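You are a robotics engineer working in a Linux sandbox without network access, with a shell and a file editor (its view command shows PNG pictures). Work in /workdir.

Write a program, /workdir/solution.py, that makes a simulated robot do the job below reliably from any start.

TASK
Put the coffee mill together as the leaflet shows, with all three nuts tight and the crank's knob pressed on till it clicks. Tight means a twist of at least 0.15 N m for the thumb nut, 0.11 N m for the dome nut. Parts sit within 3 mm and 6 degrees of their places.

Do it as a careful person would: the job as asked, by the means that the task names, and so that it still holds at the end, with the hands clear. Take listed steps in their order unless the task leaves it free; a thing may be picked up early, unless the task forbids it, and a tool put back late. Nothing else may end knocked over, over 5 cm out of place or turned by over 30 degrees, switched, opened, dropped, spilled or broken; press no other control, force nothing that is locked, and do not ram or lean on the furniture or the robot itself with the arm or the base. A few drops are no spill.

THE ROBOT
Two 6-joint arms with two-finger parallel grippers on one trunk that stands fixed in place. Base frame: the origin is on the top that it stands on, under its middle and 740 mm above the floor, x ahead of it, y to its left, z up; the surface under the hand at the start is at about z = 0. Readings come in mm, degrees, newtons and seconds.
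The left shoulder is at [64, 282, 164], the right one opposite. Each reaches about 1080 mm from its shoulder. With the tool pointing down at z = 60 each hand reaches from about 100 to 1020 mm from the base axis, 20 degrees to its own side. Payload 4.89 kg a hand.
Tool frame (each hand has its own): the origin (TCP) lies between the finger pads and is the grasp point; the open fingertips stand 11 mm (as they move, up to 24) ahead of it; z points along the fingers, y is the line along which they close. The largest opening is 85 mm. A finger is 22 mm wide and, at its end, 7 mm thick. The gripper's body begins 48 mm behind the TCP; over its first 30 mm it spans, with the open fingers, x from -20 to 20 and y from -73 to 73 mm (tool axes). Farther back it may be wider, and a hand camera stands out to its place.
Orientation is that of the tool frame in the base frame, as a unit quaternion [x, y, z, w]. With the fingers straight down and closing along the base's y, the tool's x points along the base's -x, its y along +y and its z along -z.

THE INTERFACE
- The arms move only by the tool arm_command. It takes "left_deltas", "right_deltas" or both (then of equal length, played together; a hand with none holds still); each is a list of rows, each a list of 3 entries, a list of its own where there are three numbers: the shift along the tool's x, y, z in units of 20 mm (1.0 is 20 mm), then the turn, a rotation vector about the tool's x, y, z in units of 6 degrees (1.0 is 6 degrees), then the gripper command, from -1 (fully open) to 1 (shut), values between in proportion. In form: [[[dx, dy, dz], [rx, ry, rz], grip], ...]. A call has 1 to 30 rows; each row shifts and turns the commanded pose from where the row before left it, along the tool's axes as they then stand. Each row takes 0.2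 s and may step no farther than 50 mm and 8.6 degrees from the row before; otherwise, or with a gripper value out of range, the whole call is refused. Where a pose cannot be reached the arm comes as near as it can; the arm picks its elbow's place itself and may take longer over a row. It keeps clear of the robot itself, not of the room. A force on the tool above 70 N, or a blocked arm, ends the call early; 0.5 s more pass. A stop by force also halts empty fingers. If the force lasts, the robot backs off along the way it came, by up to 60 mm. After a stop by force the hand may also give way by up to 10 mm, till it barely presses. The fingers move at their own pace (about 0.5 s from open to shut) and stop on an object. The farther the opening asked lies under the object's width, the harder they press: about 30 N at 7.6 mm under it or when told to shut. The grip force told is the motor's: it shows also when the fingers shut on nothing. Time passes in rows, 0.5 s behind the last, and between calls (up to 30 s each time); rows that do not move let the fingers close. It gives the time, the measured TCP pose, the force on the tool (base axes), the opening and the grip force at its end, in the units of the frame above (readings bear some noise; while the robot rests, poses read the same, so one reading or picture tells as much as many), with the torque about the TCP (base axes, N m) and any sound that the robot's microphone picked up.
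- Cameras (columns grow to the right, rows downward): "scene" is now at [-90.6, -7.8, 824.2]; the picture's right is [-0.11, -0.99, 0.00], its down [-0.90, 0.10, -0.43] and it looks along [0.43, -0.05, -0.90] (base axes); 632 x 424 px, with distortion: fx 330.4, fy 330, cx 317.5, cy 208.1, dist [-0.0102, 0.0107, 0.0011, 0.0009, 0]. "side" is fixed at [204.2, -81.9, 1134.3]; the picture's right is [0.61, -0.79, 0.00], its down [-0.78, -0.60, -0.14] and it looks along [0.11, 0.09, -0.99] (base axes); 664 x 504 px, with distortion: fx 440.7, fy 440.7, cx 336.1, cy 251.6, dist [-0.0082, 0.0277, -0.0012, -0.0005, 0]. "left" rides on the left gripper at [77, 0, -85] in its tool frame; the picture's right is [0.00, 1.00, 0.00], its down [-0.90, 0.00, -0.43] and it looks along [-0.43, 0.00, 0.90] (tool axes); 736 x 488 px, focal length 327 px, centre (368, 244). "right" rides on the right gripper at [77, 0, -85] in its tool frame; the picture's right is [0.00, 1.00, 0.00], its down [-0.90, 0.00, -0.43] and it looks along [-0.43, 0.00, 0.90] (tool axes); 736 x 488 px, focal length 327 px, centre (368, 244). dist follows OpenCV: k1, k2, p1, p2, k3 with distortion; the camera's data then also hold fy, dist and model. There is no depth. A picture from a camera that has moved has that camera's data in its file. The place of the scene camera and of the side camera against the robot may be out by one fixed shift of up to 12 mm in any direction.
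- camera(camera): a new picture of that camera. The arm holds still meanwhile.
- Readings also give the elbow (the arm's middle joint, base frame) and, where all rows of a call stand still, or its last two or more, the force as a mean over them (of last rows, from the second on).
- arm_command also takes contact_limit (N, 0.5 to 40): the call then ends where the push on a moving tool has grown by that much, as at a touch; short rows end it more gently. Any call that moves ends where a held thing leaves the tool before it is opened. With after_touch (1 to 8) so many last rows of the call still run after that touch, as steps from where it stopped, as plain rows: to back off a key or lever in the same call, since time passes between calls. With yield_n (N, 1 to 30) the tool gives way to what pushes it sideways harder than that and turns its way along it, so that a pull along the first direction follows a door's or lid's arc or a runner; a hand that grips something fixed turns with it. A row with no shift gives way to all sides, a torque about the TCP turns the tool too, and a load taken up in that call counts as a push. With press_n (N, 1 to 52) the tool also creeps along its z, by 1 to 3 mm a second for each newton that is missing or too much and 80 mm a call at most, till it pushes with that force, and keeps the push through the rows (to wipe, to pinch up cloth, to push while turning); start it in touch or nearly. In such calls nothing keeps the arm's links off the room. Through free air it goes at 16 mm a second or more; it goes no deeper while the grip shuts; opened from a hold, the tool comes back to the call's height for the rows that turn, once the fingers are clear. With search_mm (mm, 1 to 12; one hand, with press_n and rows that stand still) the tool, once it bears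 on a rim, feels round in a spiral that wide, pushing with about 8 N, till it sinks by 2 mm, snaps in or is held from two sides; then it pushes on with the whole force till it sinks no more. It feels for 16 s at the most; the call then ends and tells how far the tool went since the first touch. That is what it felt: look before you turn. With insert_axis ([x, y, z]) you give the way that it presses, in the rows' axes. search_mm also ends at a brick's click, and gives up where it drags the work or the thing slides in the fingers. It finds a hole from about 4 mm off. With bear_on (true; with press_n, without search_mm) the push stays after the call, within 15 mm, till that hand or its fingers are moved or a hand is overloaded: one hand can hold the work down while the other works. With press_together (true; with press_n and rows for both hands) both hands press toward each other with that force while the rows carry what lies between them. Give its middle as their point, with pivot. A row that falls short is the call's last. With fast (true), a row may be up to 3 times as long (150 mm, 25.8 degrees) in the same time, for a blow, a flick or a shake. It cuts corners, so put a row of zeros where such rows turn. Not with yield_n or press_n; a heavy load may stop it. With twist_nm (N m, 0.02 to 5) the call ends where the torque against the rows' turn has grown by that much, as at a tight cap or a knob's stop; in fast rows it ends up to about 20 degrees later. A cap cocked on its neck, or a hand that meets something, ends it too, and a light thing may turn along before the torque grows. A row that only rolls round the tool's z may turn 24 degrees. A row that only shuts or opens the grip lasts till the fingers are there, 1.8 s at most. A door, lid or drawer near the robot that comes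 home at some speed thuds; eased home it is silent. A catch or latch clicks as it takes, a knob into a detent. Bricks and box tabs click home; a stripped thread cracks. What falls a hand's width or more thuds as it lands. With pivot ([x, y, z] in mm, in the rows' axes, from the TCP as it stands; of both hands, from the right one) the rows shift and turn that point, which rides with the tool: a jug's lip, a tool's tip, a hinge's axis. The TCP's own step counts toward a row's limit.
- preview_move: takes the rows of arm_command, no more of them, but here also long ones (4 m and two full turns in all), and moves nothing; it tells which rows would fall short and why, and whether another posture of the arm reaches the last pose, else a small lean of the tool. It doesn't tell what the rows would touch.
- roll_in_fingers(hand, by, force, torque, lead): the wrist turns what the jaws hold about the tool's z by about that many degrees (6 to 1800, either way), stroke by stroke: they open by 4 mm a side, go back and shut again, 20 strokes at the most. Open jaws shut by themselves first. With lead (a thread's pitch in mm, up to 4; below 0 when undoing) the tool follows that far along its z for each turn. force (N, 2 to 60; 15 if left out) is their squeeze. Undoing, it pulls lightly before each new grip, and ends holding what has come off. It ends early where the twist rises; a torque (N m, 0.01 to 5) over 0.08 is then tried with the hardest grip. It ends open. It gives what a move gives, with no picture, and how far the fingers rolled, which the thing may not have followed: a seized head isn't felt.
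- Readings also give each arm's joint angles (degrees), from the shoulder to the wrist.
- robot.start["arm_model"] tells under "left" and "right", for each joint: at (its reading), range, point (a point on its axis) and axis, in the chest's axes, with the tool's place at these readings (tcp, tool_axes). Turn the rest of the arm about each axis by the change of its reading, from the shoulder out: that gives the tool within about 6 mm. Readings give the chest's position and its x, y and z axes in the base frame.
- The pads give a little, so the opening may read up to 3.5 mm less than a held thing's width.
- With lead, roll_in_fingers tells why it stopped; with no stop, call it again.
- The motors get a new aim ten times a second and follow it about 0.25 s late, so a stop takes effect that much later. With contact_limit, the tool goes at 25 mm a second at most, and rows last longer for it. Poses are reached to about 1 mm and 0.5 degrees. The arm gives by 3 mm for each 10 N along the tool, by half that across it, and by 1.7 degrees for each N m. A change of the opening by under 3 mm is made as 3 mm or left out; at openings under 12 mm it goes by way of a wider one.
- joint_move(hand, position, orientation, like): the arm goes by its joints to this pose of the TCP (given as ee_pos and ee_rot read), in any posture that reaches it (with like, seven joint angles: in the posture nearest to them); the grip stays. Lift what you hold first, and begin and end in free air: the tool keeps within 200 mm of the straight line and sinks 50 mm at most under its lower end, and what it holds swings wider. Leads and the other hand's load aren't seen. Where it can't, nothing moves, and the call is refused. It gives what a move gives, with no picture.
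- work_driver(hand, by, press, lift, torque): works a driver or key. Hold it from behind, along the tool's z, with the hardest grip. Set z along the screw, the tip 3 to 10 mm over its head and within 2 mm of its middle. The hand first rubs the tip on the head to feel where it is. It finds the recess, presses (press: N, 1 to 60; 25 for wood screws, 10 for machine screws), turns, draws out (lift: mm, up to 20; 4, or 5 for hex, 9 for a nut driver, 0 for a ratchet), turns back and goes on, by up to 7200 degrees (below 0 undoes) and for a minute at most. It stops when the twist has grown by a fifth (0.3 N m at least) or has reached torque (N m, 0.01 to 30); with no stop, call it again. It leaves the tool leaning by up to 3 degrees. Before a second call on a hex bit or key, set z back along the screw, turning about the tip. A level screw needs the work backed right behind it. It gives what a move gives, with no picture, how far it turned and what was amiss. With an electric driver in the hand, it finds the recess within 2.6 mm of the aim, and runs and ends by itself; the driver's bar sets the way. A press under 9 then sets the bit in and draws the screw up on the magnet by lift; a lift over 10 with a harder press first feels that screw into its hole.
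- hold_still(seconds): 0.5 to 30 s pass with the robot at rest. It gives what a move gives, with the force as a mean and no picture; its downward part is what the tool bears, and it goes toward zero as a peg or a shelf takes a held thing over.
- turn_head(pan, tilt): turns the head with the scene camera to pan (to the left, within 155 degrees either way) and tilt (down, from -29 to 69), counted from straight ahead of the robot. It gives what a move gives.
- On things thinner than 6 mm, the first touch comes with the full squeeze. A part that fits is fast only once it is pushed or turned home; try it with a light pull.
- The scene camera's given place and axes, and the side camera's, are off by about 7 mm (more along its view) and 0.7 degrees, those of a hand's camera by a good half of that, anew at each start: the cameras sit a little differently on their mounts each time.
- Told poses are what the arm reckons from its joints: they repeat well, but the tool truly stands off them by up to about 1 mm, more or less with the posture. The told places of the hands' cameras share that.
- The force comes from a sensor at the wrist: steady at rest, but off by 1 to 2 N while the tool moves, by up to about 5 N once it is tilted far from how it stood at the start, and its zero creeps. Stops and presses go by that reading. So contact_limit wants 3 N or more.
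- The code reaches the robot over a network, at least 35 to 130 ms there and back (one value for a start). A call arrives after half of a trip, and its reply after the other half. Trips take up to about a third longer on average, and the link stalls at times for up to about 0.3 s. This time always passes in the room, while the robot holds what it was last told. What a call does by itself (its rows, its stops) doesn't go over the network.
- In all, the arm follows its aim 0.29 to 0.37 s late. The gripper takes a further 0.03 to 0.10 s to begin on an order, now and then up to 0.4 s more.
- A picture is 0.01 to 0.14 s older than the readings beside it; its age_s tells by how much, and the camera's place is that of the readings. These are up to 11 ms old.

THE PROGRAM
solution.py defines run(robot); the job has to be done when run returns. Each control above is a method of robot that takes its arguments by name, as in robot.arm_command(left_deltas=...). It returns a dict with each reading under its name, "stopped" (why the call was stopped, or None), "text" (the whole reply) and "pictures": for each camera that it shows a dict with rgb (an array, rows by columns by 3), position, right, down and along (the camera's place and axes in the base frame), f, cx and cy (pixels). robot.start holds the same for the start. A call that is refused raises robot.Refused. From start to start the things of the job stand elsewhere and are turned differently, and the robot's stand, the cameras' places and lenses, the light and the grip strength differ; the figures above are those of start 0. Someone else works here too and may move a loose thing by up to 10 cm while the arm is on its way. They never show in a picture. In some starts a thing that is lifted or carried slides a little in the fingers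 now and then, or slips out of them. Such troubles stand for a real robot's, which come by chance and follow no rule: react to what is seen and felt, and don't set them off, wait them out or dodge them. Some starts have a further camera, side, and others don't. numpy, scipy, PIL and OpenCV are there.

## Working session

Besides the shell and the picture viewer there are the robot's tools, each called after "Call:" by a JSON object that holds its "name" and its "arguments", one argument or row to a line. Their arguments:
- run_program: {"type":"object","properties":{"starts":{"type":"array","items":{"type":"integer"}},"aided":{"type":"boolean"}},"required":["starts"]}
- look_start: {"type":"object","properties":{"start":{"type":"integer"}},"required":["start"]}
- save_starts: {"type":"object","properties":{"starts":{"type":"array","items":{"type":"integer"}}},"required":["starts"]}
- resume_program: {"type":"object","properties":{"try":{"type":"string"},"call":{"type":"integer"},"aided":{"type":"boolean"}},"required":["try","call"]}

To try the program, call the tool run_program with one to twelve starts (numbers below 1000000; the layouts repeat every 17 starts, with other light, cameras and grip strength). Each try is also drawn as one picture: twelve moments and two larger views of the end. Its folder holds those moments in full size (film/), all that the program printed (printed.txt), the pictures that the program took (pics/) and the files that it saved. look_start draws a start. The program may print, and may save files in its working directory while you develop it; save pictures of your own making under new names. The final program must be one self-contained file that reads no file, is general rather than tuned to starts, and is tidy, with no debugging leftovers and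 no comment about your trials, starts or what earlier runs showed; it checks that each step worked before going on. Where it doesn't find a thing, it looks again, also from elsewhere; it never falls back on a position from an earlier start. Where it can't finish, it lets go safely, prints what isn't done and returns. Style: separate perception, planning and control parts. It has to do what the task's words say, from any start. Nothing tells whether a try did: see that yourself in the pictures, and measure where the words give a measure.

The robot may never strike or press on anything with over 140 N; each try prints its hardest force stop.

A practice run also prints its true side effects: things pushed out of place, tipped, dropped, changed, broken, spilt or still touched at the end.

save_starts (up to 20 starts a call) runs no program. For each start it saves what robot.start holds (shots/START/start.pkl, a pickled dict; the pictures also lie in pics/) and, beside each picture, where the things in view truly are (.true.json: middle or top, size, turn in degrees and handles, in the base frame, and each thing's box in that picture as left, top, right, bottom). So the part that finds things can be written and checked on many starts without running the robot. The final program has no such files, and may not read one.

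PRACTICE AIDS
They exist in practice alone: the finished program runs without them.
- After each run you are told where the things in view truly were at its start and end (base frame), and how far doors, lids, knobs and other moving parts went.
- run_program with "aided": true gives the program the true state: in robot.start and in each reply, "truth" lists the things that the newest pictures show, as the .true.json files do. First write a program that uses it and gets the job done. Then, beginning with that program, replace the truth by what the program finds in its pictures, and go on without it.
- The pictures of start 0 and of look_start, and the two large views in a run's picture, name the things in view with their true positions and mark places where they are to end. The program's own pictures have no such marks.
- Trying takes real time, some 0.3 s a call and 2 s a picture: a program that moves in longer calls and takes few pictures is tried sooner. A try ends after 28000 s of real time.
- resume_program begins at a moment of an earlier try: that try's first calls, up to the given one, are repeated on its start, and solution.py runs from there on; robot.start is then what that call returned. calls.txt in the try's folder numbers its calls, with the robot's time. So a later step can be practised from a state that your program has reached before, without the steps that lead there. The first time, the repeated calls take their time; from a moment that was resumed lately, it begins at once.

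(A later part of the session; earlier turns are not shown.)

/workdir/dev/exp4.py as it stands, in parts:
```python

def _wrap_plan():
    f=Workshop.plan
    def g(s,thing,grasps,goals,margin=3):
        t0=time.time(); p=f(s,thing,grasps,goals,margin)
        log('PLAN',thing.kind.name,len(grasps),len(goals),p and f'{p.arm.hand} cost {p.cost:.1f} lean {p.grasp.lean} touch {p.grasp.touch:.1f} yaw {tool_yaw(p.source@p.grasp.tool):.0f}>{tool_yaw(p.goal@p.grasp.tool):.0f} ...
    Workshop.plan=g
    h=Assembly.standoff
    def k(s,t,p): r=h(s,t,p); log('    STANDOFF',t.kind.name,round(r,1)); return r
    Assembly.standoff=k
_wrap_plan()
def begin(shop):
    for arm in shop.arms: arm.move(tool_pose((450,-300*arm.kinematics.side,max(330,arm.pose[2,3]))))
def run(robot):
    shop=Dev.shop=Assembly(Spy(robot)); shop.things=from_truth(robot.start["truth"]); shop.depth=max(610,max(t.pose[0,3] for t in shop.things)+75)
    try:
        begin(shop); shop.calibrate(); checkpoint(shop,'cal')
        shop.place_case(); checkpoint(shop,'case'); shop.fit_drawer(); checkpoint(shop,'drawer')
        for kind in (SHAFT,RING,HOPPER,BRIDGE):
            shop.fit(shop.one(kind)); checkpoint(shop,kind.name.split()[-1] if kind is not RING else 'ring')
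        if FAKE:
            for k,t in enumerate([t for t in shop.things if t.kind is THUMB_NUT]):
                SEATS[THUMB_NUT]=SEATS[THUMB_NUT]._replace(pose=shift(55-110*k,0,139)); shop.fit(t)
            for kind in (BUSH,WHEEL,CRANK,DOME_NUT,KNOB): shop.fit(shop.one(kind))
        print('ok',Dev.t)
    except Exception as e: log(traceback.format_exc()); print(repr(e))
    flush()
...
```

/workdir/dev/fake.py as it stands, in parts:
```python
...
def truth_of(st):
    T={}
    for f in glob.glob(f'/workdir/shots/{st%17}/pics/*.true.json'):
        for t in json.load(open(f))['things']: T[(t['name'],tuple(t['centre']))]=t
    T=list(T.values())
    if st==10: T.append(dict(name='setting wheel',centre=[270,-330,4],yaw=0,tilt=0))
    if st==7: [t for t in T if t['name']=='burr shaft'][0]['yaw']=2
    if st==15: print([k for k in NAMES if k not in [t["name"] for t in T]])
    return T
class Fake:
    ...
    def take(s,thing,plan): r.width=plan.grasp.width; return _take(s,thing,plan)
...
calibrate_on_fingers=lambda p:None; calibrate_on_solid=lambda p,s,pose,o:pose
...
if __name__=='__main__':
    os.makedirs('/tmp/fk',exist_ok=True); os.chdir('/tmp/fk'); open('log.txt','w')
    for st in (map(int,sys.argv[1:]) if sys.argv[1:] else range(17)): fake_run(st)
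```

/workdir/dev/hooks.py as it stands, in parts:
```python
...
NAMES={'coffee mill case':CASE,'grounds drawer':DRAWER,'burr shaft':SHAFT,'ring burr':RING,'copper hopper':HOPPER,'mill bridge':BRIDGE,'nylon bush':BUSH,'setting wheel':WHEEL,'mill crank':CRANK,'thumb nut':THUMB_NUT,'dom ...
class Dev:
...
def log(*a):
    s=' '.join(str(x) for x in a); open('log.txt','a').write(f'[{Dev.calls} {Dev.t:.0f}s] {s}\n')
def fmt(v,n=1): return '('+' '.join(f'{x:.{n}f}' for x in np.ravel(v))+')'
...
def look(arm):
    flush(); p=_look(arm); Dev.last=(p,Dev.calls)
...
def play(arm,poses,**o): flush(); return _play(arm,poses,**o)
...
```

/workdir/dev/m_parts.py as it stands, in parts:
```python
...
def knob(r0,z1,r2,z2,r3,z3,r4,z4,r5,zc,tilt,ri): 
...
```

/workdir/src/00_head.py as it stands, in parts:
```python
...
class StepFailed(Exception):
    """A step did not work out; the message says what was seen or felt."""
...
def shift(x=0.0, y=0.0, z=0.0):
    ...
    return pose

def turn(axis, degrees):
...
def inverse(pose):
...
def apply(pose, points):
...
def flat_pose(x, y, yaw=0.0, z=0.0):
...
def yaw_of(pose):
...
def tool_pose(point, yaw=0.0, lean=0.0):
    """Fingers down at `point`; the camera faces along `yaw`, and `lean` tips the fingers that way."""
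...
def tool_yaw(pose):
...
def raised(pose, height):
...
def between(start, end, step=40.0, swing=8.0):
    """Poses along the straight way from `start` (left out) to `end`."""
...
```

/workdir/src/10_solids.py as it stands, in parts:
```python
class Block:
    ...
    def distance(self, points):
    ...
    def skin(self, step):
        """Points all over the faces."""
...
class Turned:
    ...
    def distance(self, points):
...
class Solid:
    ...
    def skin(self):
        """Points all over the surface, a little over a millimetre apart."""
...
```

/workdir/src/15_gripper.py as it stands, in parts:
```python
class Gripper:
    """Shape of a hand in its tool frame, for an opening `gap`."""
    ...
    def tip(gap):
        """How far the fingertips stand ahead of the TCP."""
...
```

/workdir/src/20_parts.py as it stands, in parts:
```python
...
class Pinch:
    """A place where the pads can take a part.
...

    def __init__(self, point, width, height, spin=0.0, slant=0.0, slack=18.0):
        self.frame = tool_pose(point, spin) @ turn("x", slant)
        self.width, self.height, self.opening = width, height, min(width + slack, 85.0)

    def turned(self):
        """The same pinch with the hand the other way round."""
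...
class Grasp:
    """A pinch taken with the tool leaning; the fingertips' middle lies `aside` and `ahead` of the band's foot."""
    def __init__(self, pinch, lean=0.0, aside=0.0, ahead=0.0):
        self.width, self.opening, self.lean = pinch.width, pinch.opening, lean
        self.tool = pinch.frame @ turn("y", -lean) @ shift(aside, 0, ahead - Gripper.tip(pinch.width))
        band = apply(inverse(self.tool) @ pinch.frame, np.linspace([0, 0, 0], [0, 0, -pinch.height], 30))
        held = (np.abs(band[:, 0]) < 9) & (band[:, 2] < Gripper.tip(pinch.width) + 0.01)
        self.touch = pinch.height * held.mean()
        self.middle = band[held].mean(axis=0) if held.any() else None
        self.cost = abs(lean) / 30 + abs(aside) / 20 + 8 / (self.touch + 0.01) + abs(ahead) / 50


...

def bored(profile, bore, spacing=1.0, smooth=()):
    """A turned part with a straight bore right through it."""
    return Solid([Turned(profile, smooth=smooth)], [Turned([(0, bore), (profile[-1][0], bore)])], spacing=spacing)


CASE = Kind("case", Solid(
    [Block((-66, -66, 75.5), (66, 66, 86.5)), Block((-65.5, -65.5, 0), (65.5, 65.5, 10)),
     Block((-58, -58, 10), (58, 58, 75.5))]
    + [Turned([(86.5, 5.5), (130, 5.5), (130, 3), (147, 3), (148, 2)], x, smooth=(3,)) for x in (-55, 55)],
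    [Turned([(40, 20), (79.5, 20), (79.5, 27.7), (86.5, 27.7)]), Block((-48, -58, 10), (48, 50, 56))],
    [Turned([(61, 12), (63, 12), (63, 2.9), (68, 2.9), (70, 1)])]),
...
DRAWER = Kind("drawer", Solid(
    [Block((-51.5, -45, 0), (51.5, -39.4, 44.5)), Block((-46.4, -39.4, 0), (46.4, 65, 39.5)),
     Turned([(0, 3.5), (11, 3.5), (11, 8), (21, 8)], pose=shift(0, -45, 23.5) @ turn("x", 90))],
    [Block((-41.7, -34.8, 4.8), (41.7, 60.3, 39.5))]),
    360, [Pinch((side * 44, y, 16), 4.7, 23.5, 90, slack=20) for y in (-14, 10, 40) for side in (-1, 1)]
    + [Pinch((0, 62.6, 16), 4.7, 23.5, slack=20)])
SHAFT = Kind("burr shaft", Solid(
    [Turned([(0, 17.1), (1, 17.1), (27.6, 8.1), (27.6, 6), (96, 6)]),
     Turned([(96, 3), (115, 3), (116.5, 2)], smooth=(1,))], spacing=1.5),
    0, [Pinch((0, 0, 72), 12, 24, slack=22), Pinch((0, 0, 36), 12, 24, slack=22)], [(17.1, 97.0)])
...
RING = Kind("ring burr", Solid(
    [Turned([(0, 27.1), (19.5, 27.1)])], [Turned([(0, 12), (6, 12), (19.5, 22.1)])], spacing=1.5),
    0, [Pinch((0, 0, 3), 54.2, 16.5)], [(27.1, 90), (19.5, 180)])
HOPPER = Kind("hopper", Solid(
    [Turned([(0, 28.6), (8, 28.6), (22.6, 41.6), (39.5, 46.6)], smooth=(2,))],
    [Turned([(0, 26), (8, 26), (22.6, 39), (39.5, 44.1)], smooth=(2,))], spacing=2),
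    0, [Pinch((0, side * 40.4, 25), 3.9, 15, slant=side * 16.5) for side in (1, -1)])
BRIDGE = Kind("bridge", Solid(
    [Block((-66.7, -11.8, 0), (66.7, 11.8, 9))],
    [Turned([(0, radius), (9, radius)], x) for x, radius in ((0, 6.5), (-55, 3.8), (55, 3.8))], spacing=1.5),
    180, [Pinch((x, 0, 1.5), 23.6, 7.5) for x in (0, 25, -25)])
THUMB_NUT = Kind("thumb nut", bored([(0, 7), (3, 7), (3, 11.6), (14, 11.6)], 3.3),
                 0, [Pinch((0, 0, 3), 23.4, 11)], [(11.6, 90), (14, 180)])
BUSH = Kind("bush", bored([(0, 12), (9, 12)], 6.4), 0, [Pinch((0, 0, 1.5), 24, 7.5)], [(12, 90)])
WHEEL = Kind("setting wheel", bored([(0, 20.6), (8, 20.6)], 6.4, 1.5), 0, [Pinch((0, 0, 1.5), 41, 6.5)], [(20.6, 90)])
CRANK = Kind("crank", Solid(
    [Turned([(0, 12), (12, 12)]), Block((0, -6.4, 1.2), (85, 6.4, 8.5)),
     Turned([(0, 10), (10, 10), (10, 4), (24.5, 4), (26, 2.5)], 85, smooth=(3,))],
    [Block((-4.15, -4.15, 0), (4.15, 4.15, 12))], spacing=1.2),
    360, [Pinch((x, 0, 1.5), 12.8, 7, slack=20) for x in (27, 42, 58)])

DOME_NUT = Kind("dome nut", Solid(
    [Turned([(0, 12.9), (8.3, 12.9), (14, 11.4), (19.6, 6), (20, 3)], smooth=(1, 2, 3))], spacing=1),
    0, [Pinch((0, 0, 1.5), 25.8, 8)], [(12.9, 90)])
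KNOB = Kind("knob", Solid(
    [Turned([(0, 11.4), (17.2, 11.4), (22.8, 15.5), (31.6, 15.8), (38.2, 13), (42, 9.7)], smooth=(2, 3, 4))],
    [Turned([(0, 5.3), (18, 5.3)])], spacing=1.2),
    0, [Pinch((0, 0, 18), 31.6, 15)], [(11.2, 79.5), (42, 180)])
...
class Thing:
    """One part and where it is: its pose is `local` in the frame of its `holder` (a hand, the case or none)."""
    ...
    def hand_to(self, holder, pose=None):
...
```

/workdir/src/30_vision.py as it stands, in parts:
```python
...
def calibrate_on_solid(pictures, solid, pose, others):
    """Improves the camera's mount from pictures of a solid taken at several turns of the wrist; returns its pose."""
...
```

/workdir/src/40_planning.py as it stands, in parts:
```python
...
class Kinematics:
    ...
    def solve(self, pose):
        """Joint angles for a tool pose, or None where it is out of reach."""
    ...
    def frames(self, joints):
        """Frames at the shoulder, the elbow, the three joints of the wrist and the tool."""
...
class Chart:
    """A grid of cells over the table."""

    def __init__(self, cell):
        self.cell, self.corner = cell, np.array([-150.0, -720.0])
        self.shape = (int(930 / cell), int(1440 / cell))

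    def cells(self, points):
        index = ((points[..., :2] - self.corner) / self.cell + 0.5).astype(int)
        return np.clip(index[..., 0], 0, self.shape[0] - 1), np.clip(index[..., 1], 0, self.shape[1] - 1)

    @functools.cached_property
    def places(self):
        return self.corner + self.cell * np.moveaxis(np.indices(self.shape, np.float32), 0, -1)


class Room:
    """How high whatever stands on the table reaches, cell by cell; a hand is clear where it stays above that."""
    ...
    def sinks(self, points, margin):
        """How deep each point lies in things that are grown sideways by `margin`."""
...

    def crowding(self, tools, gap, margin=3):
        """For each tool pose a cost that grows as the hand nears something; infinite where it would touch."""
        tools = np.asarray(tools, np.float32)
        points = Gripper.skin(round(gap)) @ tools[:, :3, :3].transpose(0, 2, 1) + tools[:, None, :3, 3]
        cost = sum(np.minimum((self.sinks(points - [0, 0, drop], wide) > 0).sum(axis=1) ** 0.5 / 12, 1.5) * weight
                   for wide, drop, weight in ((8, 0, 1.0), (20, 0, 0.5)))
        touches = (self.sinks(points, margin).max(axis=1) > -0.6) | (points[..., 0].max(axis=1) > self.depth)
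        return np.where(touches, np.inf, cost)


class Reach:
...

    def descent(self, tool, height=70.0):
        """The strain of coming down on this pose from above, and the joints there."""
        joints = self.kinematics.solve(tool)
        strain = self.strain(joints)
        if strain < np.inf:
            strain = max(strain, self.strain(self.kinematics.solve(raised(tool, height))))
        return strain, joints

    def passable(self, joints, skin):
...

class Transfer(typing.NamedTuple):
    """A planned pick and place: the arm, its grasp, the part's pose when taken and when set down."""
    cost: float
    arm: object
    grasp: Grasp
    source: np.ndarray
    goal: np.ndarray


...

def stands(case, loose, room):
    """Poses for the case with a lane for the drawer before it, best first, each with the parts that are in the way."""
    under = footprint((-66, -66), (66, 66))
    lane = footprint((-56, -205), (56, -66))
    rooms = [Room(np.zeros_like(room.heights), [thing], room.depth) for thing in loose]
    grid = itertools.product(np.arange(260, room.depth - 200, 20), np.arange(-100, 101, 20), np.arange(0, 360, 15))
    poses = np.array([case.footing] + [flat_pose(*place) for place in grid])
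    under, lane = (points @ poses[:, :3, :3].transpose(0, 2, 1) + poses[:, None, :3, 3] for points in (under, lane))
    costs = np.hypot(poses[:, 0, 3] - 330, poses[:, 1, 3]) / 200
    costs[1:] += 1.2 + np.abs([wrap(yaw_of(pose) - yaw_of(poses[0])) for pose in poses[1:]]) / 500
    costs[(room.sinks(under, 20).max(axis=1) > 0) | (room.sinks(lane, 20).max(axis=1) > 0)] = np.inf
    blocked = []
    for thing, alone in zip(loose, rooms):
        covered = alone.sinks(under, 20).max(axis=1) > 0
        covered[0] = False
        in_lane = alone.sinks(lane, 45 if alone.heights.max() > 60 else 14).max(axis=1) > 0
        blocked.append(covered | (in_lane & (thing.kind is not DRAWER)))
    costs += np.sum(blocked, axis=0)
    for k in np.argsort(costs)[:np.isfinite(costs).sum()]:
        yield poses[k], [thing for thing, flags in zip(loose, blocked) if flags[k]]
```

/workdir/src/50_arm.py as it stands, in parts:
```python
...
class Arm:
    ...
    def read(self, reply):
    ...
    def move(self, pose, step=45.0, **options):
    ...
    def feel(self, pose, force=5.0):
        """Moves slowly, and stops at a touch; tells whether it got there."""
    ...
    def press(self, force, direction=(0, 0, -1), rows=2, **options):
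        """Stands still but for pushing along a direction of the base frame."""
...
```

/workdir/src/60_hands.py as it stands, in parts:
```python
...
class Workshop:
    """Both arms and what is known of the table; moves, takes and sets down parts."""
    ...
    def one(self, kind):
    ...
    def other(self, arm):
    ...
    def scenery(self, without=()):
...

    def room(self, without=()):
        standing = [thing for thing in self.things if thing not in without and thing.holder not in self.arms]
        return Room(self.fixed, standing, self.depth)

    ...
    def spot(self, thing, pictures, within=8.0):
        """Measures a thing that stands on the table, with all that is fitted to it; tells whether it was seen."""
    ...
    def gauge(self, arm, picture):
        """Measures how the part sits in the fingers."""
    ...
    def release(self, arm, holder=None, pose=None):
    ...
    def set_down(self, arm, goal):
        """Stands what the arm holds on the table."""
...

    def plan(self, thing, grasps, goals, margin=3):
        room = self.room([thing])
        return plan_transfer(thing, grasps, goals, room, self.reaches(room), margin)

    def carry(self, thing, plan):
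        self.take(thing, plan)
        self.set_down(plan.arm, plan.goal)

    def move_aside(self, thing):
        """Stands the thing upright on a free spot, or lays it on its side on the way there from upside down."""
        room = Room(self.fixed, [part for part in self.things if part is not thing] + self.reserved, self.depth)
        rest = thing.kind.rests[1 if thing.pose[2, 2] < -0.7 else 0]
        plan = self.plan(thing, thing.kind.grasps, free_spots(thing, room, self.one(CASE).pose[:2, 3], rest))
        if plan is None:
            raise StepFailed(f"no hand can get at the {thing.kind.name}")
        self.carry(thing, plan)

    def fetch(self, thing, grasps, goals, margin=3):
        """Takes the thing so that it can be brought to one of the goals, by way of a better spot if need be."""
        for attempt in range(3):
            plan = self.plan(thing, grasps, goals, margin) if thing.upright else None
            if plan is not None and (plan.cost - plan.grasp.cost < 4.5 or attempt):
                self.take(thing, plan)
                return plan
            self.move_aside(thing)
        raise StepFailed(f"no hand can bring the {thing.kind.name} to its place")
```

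View /workdir/v/a.png

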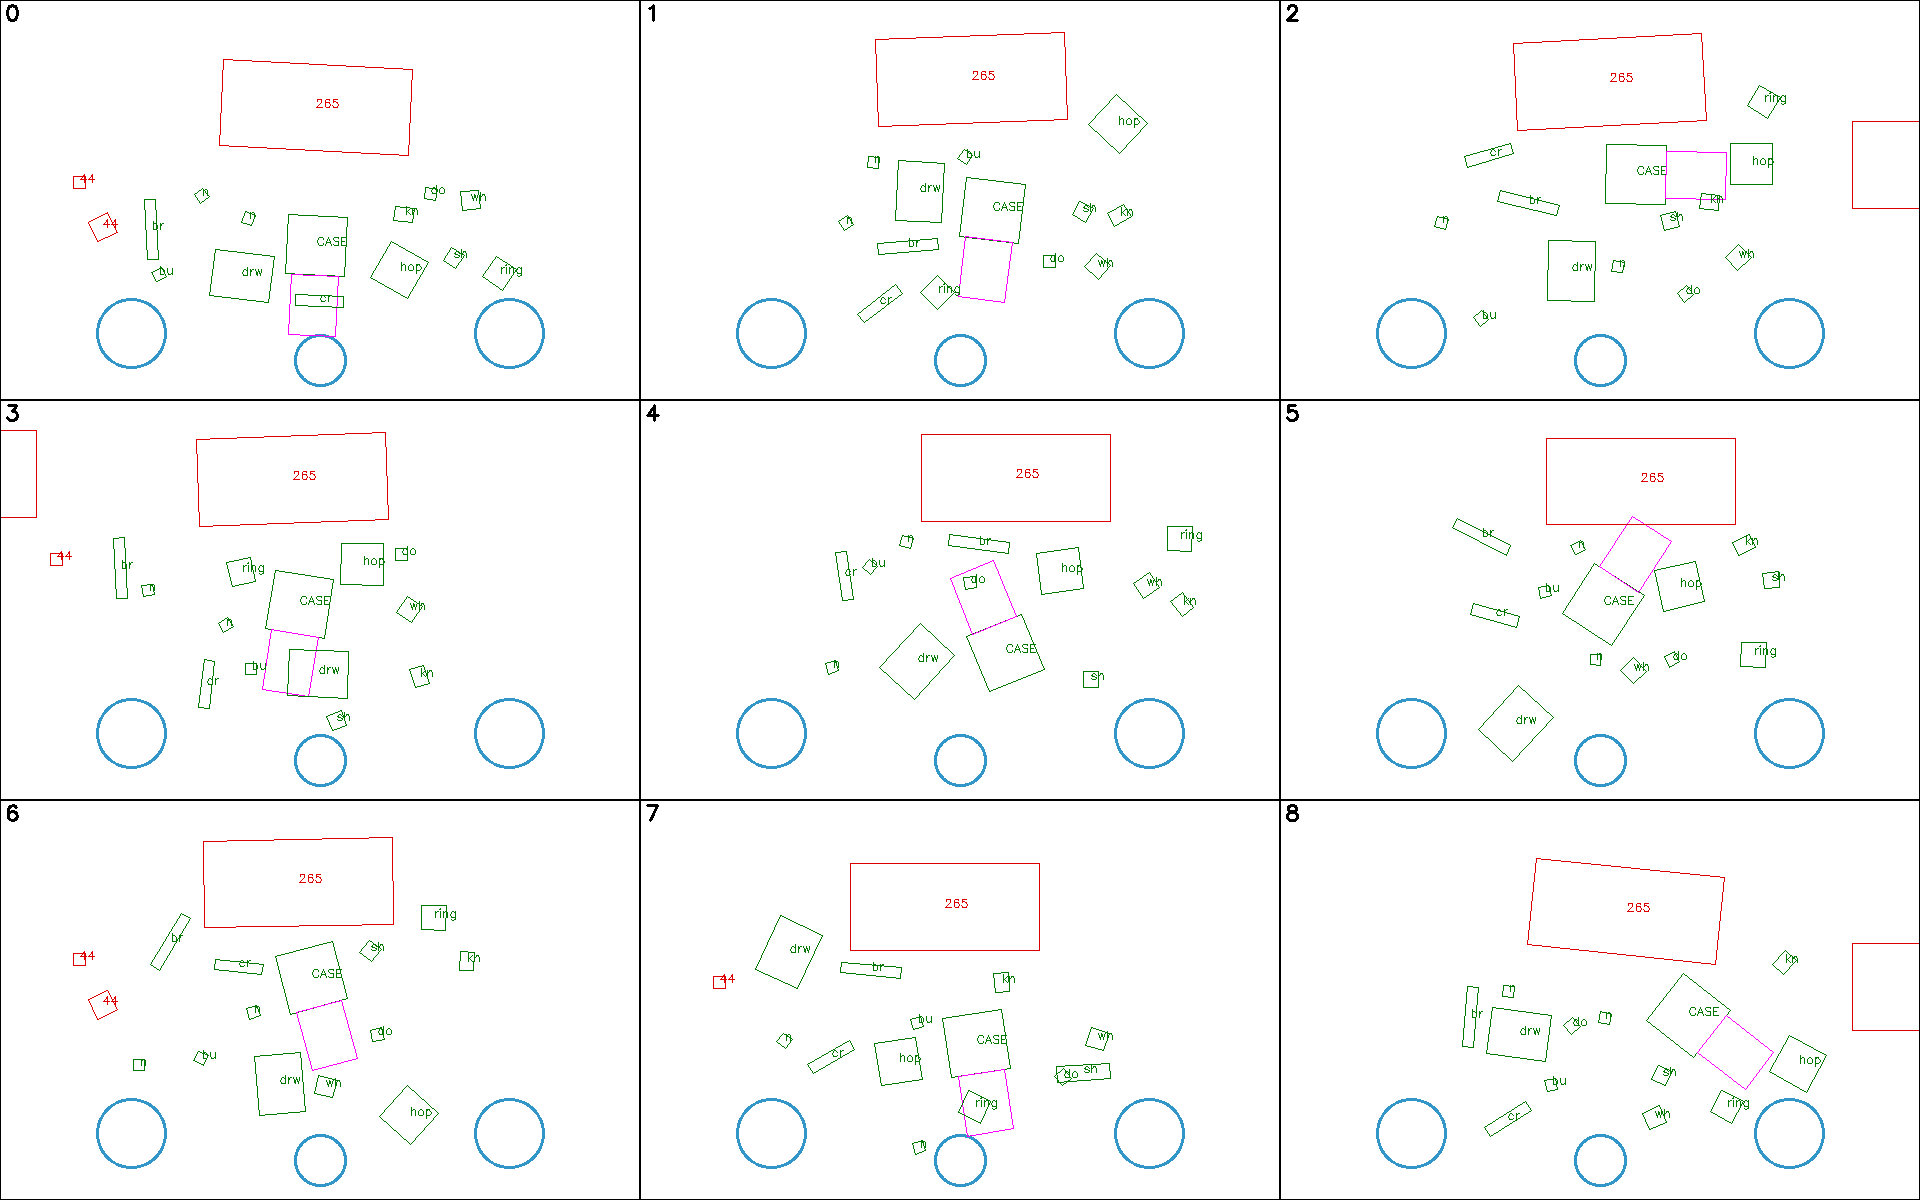

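View /workdir/v/b.png

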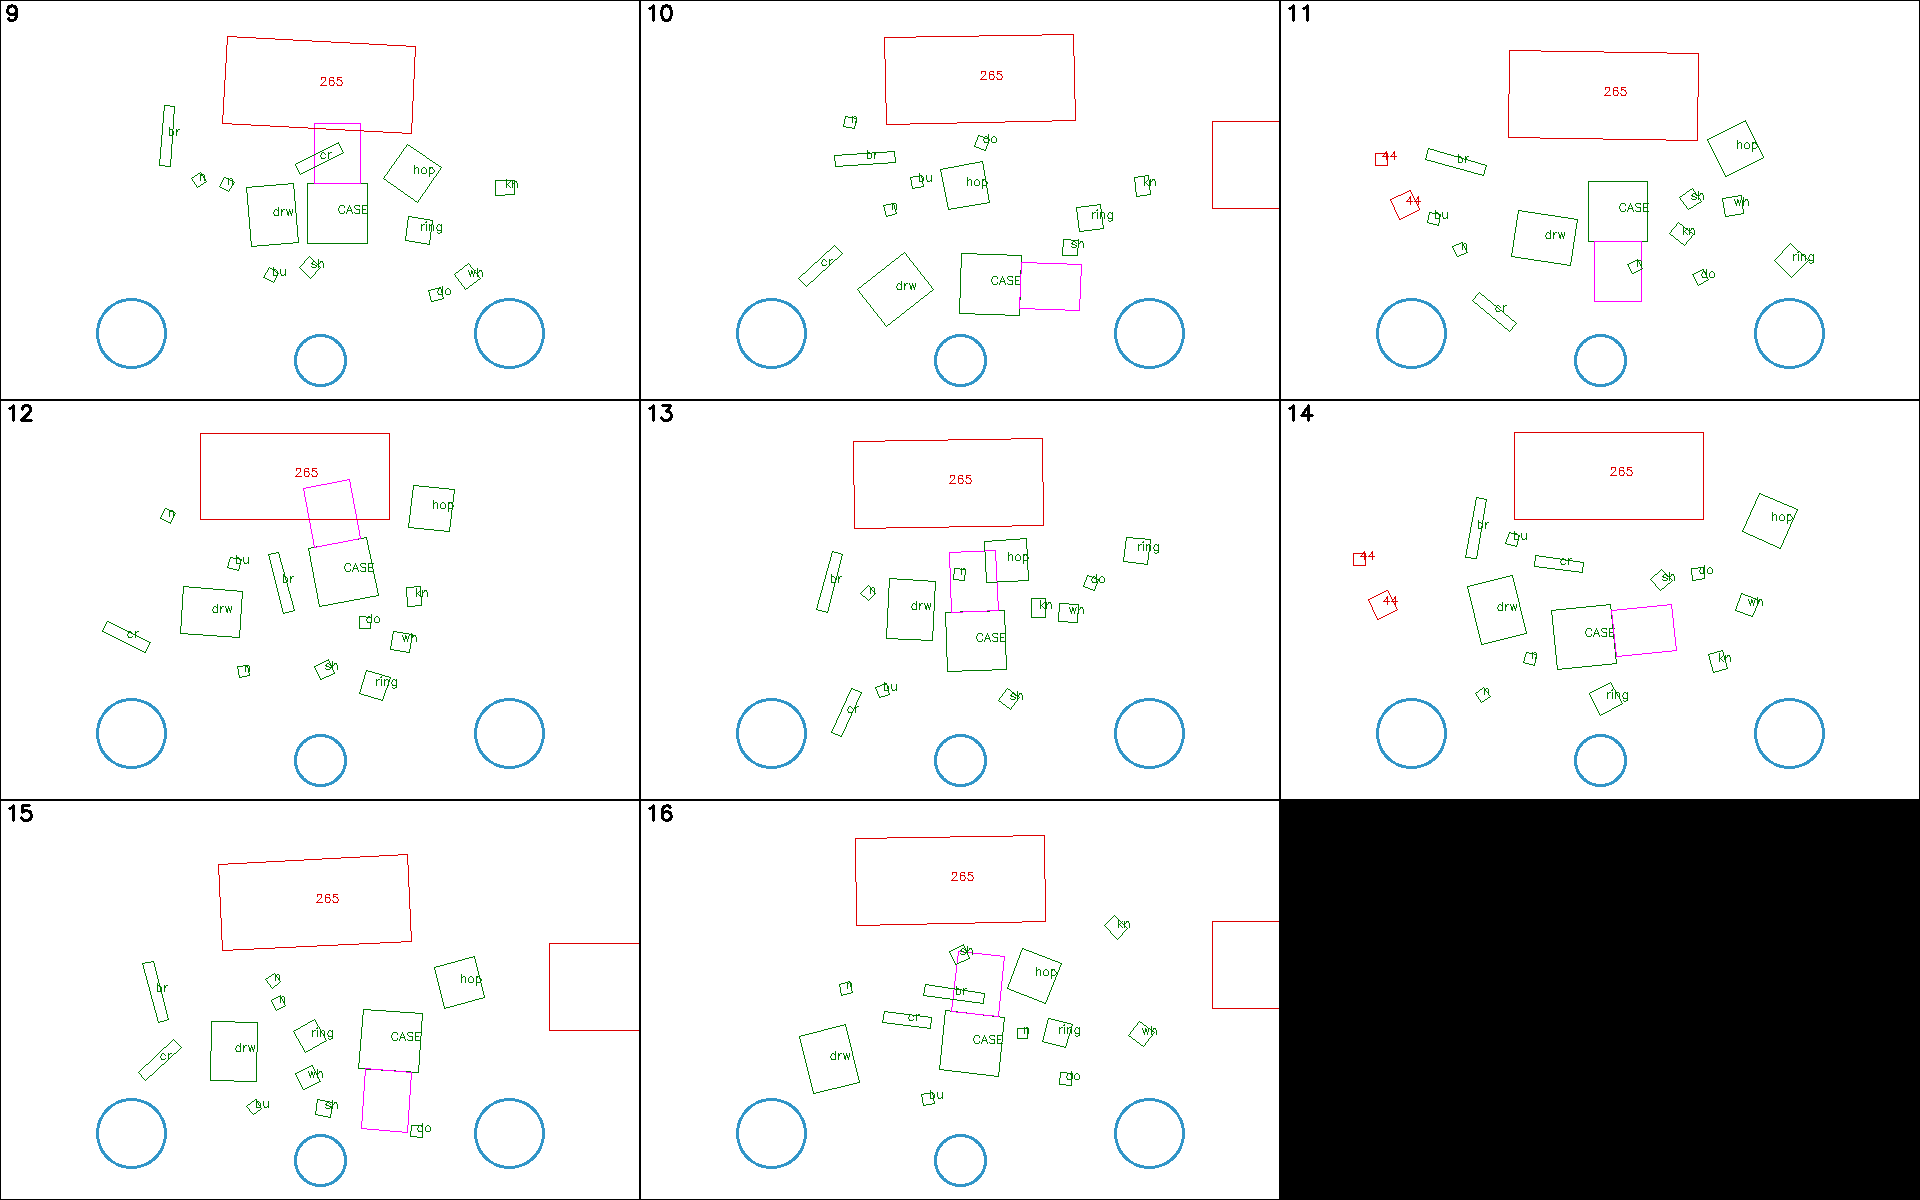

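```bash
cd /workdir; python3 - <<'E'
import re
s=open('src/40_planning.py').read()
head=s[:s.index('class Transfer(')]
head=head.replace('''    def descent(self, tool, height=70.0):
        """The strain of coming down on this pose from above, and the joints there."""
        joints = self.kinematics.solve(tool)
        strain = self.strain(joints)
        if strain < np.inf:
            strain = max(strain, self.strain(self.kinematics.solve(raised(tool, height))))
        return strain, joints
''','''    def effort(self, tools):
        """The greatest strain over poses that lie near one another, and the joints at the first."""
        first, worst = self.kinematics.solve(tools[0]), 0.0
        for tool in tools:
            joints = self.kinematics.solve(tool)
            worst = max(worst, self.strain(joints))
            if worst == np.inf or np.abs(joints - first).max() > 90:
                return np.inf, None
        return worst, first
''')
head=head.replace('''    def crowding(self, tools, gap, margin=3):''','''    def crowding(self, tools, gap):''').replace("self.sinks(points, margin).max(axis=1) > -0.6","self.sinks(points, 3).max(axis=1) > -0.6")
tail='''class Stop:
    """Places to take a part from or to put it, as (pose, cost) pairs, and how the arms can hold it there.

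    `way` are shifts in the base frame that the hand has to be able to make from there.
    """

    def __init__(self, places, room, reaches, way=((0, 0, 70),)):
        self.places, self.room, self.reaches = sorted(places, key=lambda place: place[1]), room, reaches
        self.way, self.known = [shift(*step) for step in ((0, 0, 0),) + tuple(way)], {}

    def holds(self, grasp):
        """For each arm that can, the ways to use this grasp here, as (cost, joints, pose of the part)."""
        if grasp not in self.known:
            found = self.known[grasp] = {}
            places = [(pose, cost) for pose, cost in self.places if grasp.suits(pose)][:120]
            costs = self.room.crowding([pose @ grasp.tool for pose, _ in places], grasp.opening) if places else []
            for cost, k in sorted((a + places[k][1], k) for k, a in enumerate(costs) if a < np.inf):
                for arm, reach in self.reaches.items():
                    if len(found.get(arm, ())) < 24:
                        strain, joints = reach.effort([step @ places[k][0] @ grasp.tool for step in self.way])
                        if strain < np.inf:
                            found.setdefault(arm, []).append((cost + strain, joints, places[k][0]))
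        return self.known[grasp]


class Transfer(typing.NamedTuple):
    """A planned pick and place: the arm, its grasp, the part's pose when taken and when set down."""
    cost: float
    arm: object
    grasp: Grasp
    source: np.ndarray
    goal: np.ndarray


def cheapest_transfer(source, target, grasps):
    """The best way from one Stop to another with one of the grasps; None if there is none."""
    best = None
    for grasp in grasps:
        if best is not None and grasp.cost > best.cost - 1.0:
            break
        for arm, picks in source.holds(grasp).items():
            places = target.holds(grasp).get(arm, ())
            for (first, taking, start), (second, setting, goal) in itertools.product(picks, places):
                travel = np.abs(taking - arm.joints).max() + np.abs(setting - taking).max()
                cost = grasp.cost + first + second + travel / 200 + 0.3 * arm.parked
                if best is None or cost < best.cost:
                    best = Transfer(cost, arm, grasp, start, goal)
    return best


class Errand:
    """Plans the moves of one part while all else stands still.

    `room` holds all else; `spare` also holds the places that are kept free; `near` is where it is wanted.
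    """

    def __init__(self, thing, room, spare, reaches, near):
        self.thing, self.kind, self.room, self.spare, self.reaches, self.near = (
            thing, thing.kind, room, spare, reaches, near)
        self.here = self.stop([(thing.pose, 0.0)])

    def stop(self, places):
        return Stop([(pose @ spin, cost) for pose, cost in places for spin in self.kind.spins_in(pose)],
                    self.room, self.reaches)

    def within_reach(self):
        return any(self.here.holds(grasp) for grasp in self.kind.grasps)

    def free_spots(self, rest):
        """Places, best first, where the part can lie in pose `rest` with room all round and in easy reach."""
        solid, spots = self.kind.solid, []
        outline = apply(rest, solid.skin[::len(solid.skin) // 150]) * [1, 1, 0]
        yaws = np.arange(0, self.kind.period or 360, 30) if self.kind.period or abs(rest[2, 2]) < 0.95 else [0]
        for x, y, yaw in itertools.product(np.arange(230, self.room.depth - 110, 25), np.arange(-450, 451, 25), yaws):
            pose = flat_pose(x, y, yaw) @ shift(*-outline.mean(axis=0))
            points, place = apply(pose, outline), pose[:2, 3]
            if np.hypot(x - 60, abs(y) - 420) > 285 and self.spare.sinks(points, 20).max() <= 0:
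                crowded = sum((self.spare.sinks(points, margin) > 0).mean() ** 0.3 for margin in (32, 45))
                travel = np.linalg.norm(place - self.thing.pose[:2, 3]) + np.linalg.norm(place - self.near)
                spots.append((pose @ rest, crowded + travel / 500 + abs(x - 340) / 300, (x, y, yaw)))
        chosen = []
        for pose, cost, (x, y, yaw) in sorted(spots, key=lambda spot: spot[1]):
            if all(yaw != other[2] or np.hypot(x - other[0], y - other[1]) > 55 for other in chosen):
                chosen.append((x, y, yaw))
                yield pose, cost

    def aside(self):
        """A transfer to any free spot."""
        for rest in self.kind.rests_toward(self.thing.pose):
            plan = cheapest_transfer(self.here, self.stop(itertools.islice(self.free_spots(rest), 60)), self.kind.grasps)
            if plan is not None:
                return plan
        return None

    def relay(self, target, grasps):
        """A transfer to a spot from which the part can go on to `target`, at once or by further spots."""
        for rest in self.kind.rests_toward(self.thing.pose):
            onward = ((pose, cost, cheapest_transfer(self.stop([(pose, 0.0)]), target, grasps))
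                      for pose, cost in itertools.islice(self.free_spots(rest), 150))
            spots = ((pose, cost + 0.7 * plan.cost) for pose, cost, plan in onward if plan is not None)
            target, grasps = self.stop(itertools.islice(spots, 120 // len(self.kind.spins_in(rest)) // 2 + 4)), self.kind.grasps
            plan = cheapest_transfer(self.here, target, grasps)
            if plan is not None:
                return plan
        return None


def footprint(low, high, step=10.0):
    """Points all over a rectangle on the table."""
    axes = [np.linspace(a, b, 2 + int((b - a) / step)) for a, b in zip(low[:2], high[:2])]
    return np.stack(np.meshgrid(*axes, [0.0]), -1).reshape(-1, 3)


'''
tail+=s[s.index('def stands('):]
open('src/40_planning.py','w').write(head+tail)

s=open('src/20_parts.py').read()
s=s.replace('''spin=0.0, slant=0.0, slack=18.0):''','''spin=0.0, slant=0.0, slack=18.0, cost=0.0):''')
s=s.replace('''        self.width, self.height, self.opening = width, height, min(width + slack, 85.0)''','''        self.width, self.height, self.opening, self.cost = width, height, min(width + slack, 85.0), cost''')
s=s.replace('''        self.cost = abs(lean) / 30 + abs(aside) / 20 + 8 / (self.touch + 0.01) + abs(ahead) / 50
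''','''        self.cost = pinch.cost + abs(lean) / 30 + abs(aside) / 20 + 8 / (self.touch + 0.01) + abs(ahead) / 50
        self.corners = apply(self.tool, [(x, 0, Gripper.tip(pinch.width)) for x in (-11, 11)])

    def suits(self, pose):
        """Whether the tool points down, and the fingertips keep off the table, with the part in this pose."""
        return pose[2, :3] @ self.tool[:3, 2] < -0.5 and apply(pose, self.corners)[:, 2].min() > 1.0
''')
s=s[:s.index('    @functools.cached_property\n    def grasps')]+'''    def spins_in(self, pose):
        """The turns about its axis that leave it as it lies, with the pinches level."""
        return self.spins if abs(pose[2, 2]) > 0.95 else self.spins[::12]

    def rests_toward(self, pose):
        """The rests between upright and the one it has in `pose`, upright first."""
        steps = np.argmin([abs(rest[2, 2] - pose[2, 2]) for rest in self.rests])
        return self.rests[:steps + 1] + self.rests[:1] * (steps == 0)

    @functools.cached_property
    def grasps(self):
        """All grasps that hold it well enough to move it about, best first."""
        pinches = self.pinches + [pinch.turned() for pinch in self.pinches if self.period]
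        leans = [0, 12, -12, 24, -24, 34, -34, 45, -45, 56, -56] + [90, -90, 135, -135, 180] * (len(self.rests) > 1)
        grasps = set()
        for pinch, lean in itertools.product(pinches, leans):
            choice = [Grasp(pinch, lean, aside, ahead) for aside in ((0, -5, 5) if lean else (0,))
                      for ahead in ((13, 9, 4, 0, -2, -4, -6) if lean else (0,))]
            choice = sorted((grasp for grasp in choice if grasp.touch > 3), key=lambda grasp: grasp.cost)
            clear = functools.cache(
                lambda g: self.solid.distance(apply(g.tool, Gripper.skin(round(g.opening)))).min() >= 0)
            for rests in itertools.combinations_with_replacement(self.rests, 2):
                fitting = (g for g in choice if all(any(g.suits(r @ s) for s in self.spins[::12]) for r in rests))
                grasps.update(itertools.islice(filter(clear, fitting), 2))
        return sorted(grasps, key=lambda grasp: (grasp.cost, *grasp.tool.ravel()))


'''+s[s.index('def bored('):]
s=s.replace('''    360, [Pinch((x, 0, 1.5), 12.8, 7, slack=20) for x in (27, 42, 58)])''','''    360, [Pinch((x, 0, 1.5), 12.8, 7, slack=20) for x in (27, 42, 58)]
    + [Pinch((85, 0, 11.5), 8, 13, spin, cost=2) for spin in (0, 45, 90, 135)])''')
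open('src/20_parts.py','w').write(s)

s=open('src/60_hands.py').read()
s=s[:s.index('    def plan(self, thing, grasps')]+'''    def carry(self, thing, plan):
        self.take(thing, plan)
        self.set_down(plan.arm, plan.goal)

    # -- fetching -------------------------------------------------------------

    def errand(self, thing, without=(), extra=()):
        """Planning for one part, as if the things in `without` were gone and those in `extra` were there."""
        room = self.room([thing, *without], extra)
        spare = self.room([thing, *without], [*extra, *self.reserved])
        return Errand(thing, room, spare, self.reaches(room), self.one(CASE).pose[:2, 3])

    def make_room(self, thing):
        """Moves away a neighbour that keeps the hands from the thing."""
        loose = [part for part in self.things if part.holder is None and part is not thing and part.kind is not CASE]
        loose.sort(key=lambda part: np.linalg.norm(part.pose[:2, 3] - thing.pose[:2, 3]))
        for count in range(1, 4):
            if self.errand(thing, loose[:count]).within_reach():
                for part in reversed(loose[:count]):
                    plan = self.errand(part).aside()
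                    if plan is not None:
                        return self.carry(part, plan)
        raise StepFailed(f"no hand can get at the {thing.kind.name}")

    def move_aside(self, thing):
        for _ in range(4):
            plan = self.errand(thing).aside()
            if plan is not None:
                return self.carry(thing, plan)
            self.make_room(thing)
        raise StepFailed(f"there is no free spot for the {thing.kind.name}")

    def fetch(self, thing, grasps, places, way):
        """Takes the thing so that it can be brought to one of the places at the mill, by other spots if need be."""
        for attempt in range(6):
            errand = self.errand(thing)
            target = Stop(places, self.room([thing] + self.mill()), errand.reaches, way)
            if not any(target.holds(grasp) for grasp in grasps):
                break
            plan = cheapest_transfer(errand.here, target, grasps) if thing.upright else None
            relay = errand.relay(target, grasps) if plan is None or plan.cost - plan.grasp.cost > 5 + attempt else None
            if relay is not None:
                self.carry(thing, relay)
            elif plan is not None:
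                self.take(thing, plan)
                return plan
            else:
                self.make_room(thing)
        raise StepFailed(f"no hand can bring the {thing.kind.name} to its place")
'''
s=s.replace('''    def room(self, without=()):
        standing = [thing for thing in self.things if thing not in without and thing.holder not in self.arms]
        return Room(self.fixed, standing, self.depth)''','''    def room(self, without=(), extra=()):
        standing = [thing for thing in self.things if thing not in without and thing.holder not in self.arms]
        return Room(self.fixed, standing + list(extra), self.depth)''')
open('src/60_hands.py','w').write(s)
E
cat > src/70_job.py <<'E'


class Seat(typing.NamedTuple):
    """Where a part goes: its poses in the case's frame, the grasps for it and the heights at which it is checked."""
    poses: list
    grasps: list
    looks: tuple = ()


def spun(pose, angles=range(0, 360, 15)):
    return [pose @ turn("z", angle) for angle in angles]


SEATS = {
    DRAWER: Seat([shift(0, -18.6, 10)], [Grasp(pinch, lean) for wall in DRAWER.pinches[:2]
                                         for pinch, lean in ((wall, 0), (wall, 12), (wall.turned(), 0))]),
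    SHAFT: Seat(spun(shift(z=62)), [Grasp(SHAFT.pinches[0])], (36,)),
    RING: Seat(spun(shift(z=79.5), (0, 180)), [Grasp(RING.pinches[0], lean, 0, -9) for lean in (21, -21)], (115, 22)),
    HOPPER: Seat(spun(shift(z=86.5), (-20, 0, 20, 160, 180, 200)), [Grasp(p) for p in HOPPER.pinches], (108, 30)),
    BRIDGE: Seat(spun(shift(z=130), (0, 180)), [Grasp(BRIDGE.pinches[0])], (62, 24)),
    THUMB_NUT: Seat(spun(shift(55, 0, 139)), [Grasp(THUMB_NUT.pinches[0])], (30,)),
    BUSH: Seat(spun(shift(z=139)), [Grasp(BUSH.pinches[0])], (55,)),
    WHEEL: Seat(spun(shift(z=148)), [Grasp(WHEEL.pinches[0])], (46,)),
    CRANK: Seat([flat_pose(0, 0, 90, 156)], [Grasp(CRANK.pinches[0]), Grasp(CRANK.pinches[0].turned())], (38,)),
    DOME_NUT: Seat(spun(shift(z=168)), [Grasp(DOME_NUT.pinches[0])], (30,)),
    KNOB: Seat(spun(shift(0, 85, 166)), [Grasp(KNOB.pinches[0])], (32,)),
}


def drawer_lane(case_pose):
    """Where the drawer is held before the case, and the shifts that the hand makes from there."""
    steps = [(0, 70, 0), (44, 0, 50), (-44, 0, 50), (44, 55, 0), (-44, 55, 0)]
    return [(case_pose @ shift(0, -138, 13), 0.0)], [case_pose[:3, :3] @ step for step in steps]


class Assembly(Workshop):
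    """The leaflet's steps."""

    def calibrate(self):
        """Learns how each hand's camera sits, from the case seen at three turns of the wrist."""
        case = self.one(CASE)
        for arm in self.arms:
            middle = arm.kinematics.solve(tool_pose((*case.pose[:2, 3], 210)))
            pictures = []
            for spin in (-70, 0, 70):
                self.travel(arm, arm.kinematics.frames(np.r_[middle[:5], spin])[5])
                pictures.append(arm.look())
            calibrate_on_fingers(pictures)
            self.spot(case, pictures)
            pose = calibrate_on_solid(pictures, CASE.solid, case.pose, self.scenery([case]))
            case.local = flat_pose(*pose[:2, 3], yaw_of(pose), pose[2, 3])

    def choose_stand(self):
        """A pose for the case at which the mill can be built, and the parts that have to make way first."""
        case = self.one(CASE)
        loose = [thing for thing in self.things if thing is not case]
        movable = functools.cache(lambda thing: self.errand(thing, loose).within_reach())
        for pose, in_the_way in itertools.islice(stands(case, loose, self.room(self.things)), 600):
            room = self.room(in_the_way + [case, self.one(DRAWER)])
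            reaches = self.reaches(room)
            tops = [tool_pose(apply(pose, point), yaw) for point in ((55, 0, 165), (-55, 0, 165), (0, 85, 200))
                    for yaw in (0, 120, -120)]
            if max(reach.effort([top])[0] for reach in reaches.values() for top in tops) > 1.5:
                continue
            places, way = drawer_lane(pose)
            lane = Stop(places, room, reaches, way)
            if not any(hold[0] < 1.5 for grasp in SEATS[DRAWER].grasps
                       for holds in lane.holds(grasp).values() for hold in holds):
                continue
            mill = [Thing(CASE, pose)] + [Thing(kind, pose @ SEATS[kind].poses[0]) for kind in (HOPPER, CRANK)]
            in_the_way += [thing for thing in loose if thing not in in_the_way
                           and np.linalg.norm(thing.pose[:2, 3] - pose[:2, 3]) < 190
                           and not self.errand(thing, self.things, mill).within_reach()]
            if all(map(movable, in_the_way)) and (np.allclose(pose, case.footing) or self.case_move(pose, in_the_way)):
                return pose, in_the_way
        raise StepFailed("there is no place for the case with room for the drawer before it")

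    def case_move(self, pose, without=()):
        errand = self.errand(self.one(CASE), without)
        return cheapest_transfer(errand.here, errand.stop([(pose, 0.0)]), CASE.grasps[:12])

    def place_case(self):
        """Step 1: the case, standing where both hands reach it and with a free lane before its opening."""
        case = self.one(CASE)
        pose, in_the_way = self.choose_stand()
        self.reserved = [Thing(CASE, pose), Thing(DRAWER, pose @ shift(y=-138))]
        for thing in in_the_way:
            self.move_aside(thing)
        if not np.allclose(pose, case.footing):
            plan = self.case_move(pose)
            if plan is None:
                raise StepFailed("no hand can move the case")
            self.carry(case, plan)

    def fit_drawer(self):
        """Step 2: the drawer is slid half way in by its side wall, then pushed home by its knob."""
        case, drawer, seat = self.one(CASE), self.one(DRAWER), SEATS[DRAWER]
        arm = self.fetch(drawer, seat.grasps, *drawer_lane(case.pose)).arm

        def at(y, z):
            return case.pose @ shift(0, y, z) @ inverse(drawer.local)

        self.travel(arm, at(-144, 18))
        picture = arm.look()
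        self.gauge(arm, picture)
        self.spot(case, [picture])
        arm.play([at(-138, 13)] + between(at(-138, 13), at(-66, 13), 5.0), contact_limit=4.0)
        arm.feel(raised(arm.aim, -6), 3.0)
        arm.look()
        self.release(arm)
        upright = (inverse(case.pose) @ arm.aim) * [1, 1, 1, 0] + shift() * [0, 0, 0, 1]
        pusher = [case.pose @ shift(0, y, 25) @ upright @ shift(z=-Gripper.tip(0)) for y in (-152, -90)]
        self.travel(arm, pusher[0], 0)
        arm.look()
        arm.feel(pusher[1], 6.0)
        arm.look()
        drawer.hand_to(case, case.pose @ seat.poses[0])
        arm.move(shift(*case.pose[:3, :3] @ (0, -45, 25)) @ arm.aim)
        self.spot(case, [arm.look()])
        self.reserved = []

    def offer(self, thing, seat):
        """Brings the part over its seat and lowers it till it meets something; returns the arm and the seat's pose."""
        case = self.one(CASE)
        plan = self.fetch(thing, seat.grasps, [(case.pose @ pose, 0.0) for pose in seat.poses], [(0, 0, seat.looks[0])])
        arm, place = plan.arm, inverse(case.pose) @ plan.goal

        def at(height):
            return raised(case.pose @ place, height) @ inverse(thing.local)

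        self.travel(arm, at(seat.looks[0]))
        for upper, lower in zip(seat.looks, seat.looks[1:] + (-8,)):
            picture = arm.look()
            self.gauge(arm, picture)
            self.spot(case, [picture], 3)
            if not arm.play([at(upper)] + between(at(upper), at(lower), 5.0), contact_limit=4.0):
                break
        return arm, place

    def standoff(self, thing, place):
        """How far the part is above its seat."""
        return (inverse(self.one(CASE).pose @ place) @ thing.pose)[2, 3]

    def fit(self, thing):
        case = self.one(CASE)
        arm, place = self.offer(thing, SEATS[thing.kind])
        if self.standoff(thing, place) > 2.5:
            arm.look()
            arm.press(10, search_mm=3)
            self.standoff(thing, place)
        arm.look()
        self.release(arm, case, case.pose @ place)
        arm.move(raised(arm.aim, 60))
        self.spot(case, [arm.look()], 3)
E
cat >> src/40_planning.py <<'E'
E
python3 - <<'E'
s=open('/workdir/dev/exp4.py').read()
a=s.index('def _wrap_plan'); b=s.index('    h=Assembly.standoff')
s=s[:a]+'''def _wrap_plan():
    f=Workshop.take
    def g(s,thing,p):
        log('TAKE',thing.kind.name,f'{p.arm.hand} cost {p.cost:.1f} lean {p.grasp.lean} touch {p.grasp.touch:.1f} yaw {tool_yaw(p.source@p.grasp.tool):.0f}>{tool_yaw(p.goal@p.grasp.tool):.0f} from {fmt(p.source[:3,3],0)} to {fmt(p.goal[:3,3],0)} cpu {time.process_time()-Dev.cpu:.0f}'); return f(s,thing,p)
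    Workshop.take=g
'''+s[b:]
s=s.replace("_replace(pose=shift(55-110*k,0,139))","_replace(poses=spun(shift(55-110*k,0,139)))")
s=s.replace('''    try:
        begin''','''    shop.fixed=np.maximum(shop.fixed,fixed_from_truth(robot.start['truth']))
    try:
        begin''')
s=s.replace("def begin(",'''def fixed_from_truth(truth):
    mask=np.zeros(Room.CHART.shape,np.uint8)
    for t in truth:
        if t['name'] in NAMES or t['size'][0]>600 or t['size'][1]>600: continue
        P=flat_pose(*t['centre'][:2],t['yaw']); q=apply(inverse(P),np.dstack([Room.CHART.places,np.zeros(Room.CHART.shape)]))
        mask|=(abs(q[...,0])<t['size'][0]/2)&(abs(q[...,1])<t['size'][1]/2)
    d=cv2.distanceTransform(mask,cv2.DIST_L2,3)*1.5
    return (mask*np.minimum(50+1.8*d,280)).astype(np.float32)
def begin(''')
open('/workdir/dev/exp4.py','w').write(s)
s=open('/workdir/dev/fake.py').read()
s=s.replace('''    if st==15: print([k for k in NAMES if k not in [t["name"] for t in T]])\n''','''    if st==15: T.append(dict(name='crank knob',centre=[250,-400,15],yaw=10,tilt=80))\n''')
open('/workdir/dev/fake.py','w').write(s)
E
./build.sh dev/hooks.py dev/exp4.py; sed -i "s#os.makedirs('/tmp/fk',exist_ok=True); os.chdir('/tmp/fk')#D='/tmp/fk'+os.environ.get('K',''); os.makedirs(D,exist_ok=True); os.chdir(D)#" dev/fake.py
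(K=2 OMP_NUM_THREADS=1 timeout 550 python3 dev/fake.py 9 10 11 12 13 14 15 16 > /tmp/o2.txt 2>&1 &) ; OMP_NUM_THREADS=1 timeout 550 python3 dev/fake.py 0 1 2 3 4 5 6 7 8; cat /tmp/o2.txt
```

```text
1551 solution.py
0 StepFailed('no hand can bring the ring burr to its place')
   cpu 11
1 StepFailed('no hand can bring the ring burr to its place')
   cpu 6
2 StepFailed('no hand can bring the ring burr to its place')
   cpu 5
3 StepFailed('no hand can bring the ring burr to its place')
   cpu 5
4 TypeError("can't multiply sequence by non-int of type 'numpy.bool'")
   cpu 25
5 TypeError("can't multiply sequence by non-int of type 'numpy.bool'")
   cpu 3
6 StepFailed('no hand can bring the ring burr to its place')
   cpu 4
7 TypeError("can't multiply sequence by non-int of type 'numpy.bool'")
   cpu 56
8 TypeError("can't multiply sequence by non-int of type 'numpy.bool'")
   cpu 3
9 StepFailed('no hand can bring the ring burr to its place')
   cpu 13
10 TypeError("can't multiply sequence by non-int of type 'numpy.bool'")
   cpu 5
11 TypeError("can't multiply sequence by non-int of type 'numpy.bool'")
   cpu 3
12 TypeError("can't multiply sequence by non-int of type 'numpy.bool'")
   cpu 3
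13 TypeError("can't multiply sequence by non-int of type 'numpy.bool'")
   cpu 6
14 StepFailed('no hand can bring the ring burr to its place')
   cpu 5
15 StepFailed('no hand can bring the ring burr to its place')
   cpu 5
16 TypeError("can't multiply sequence by non-int of type 'numpy.bool'")
   cpu 3
```

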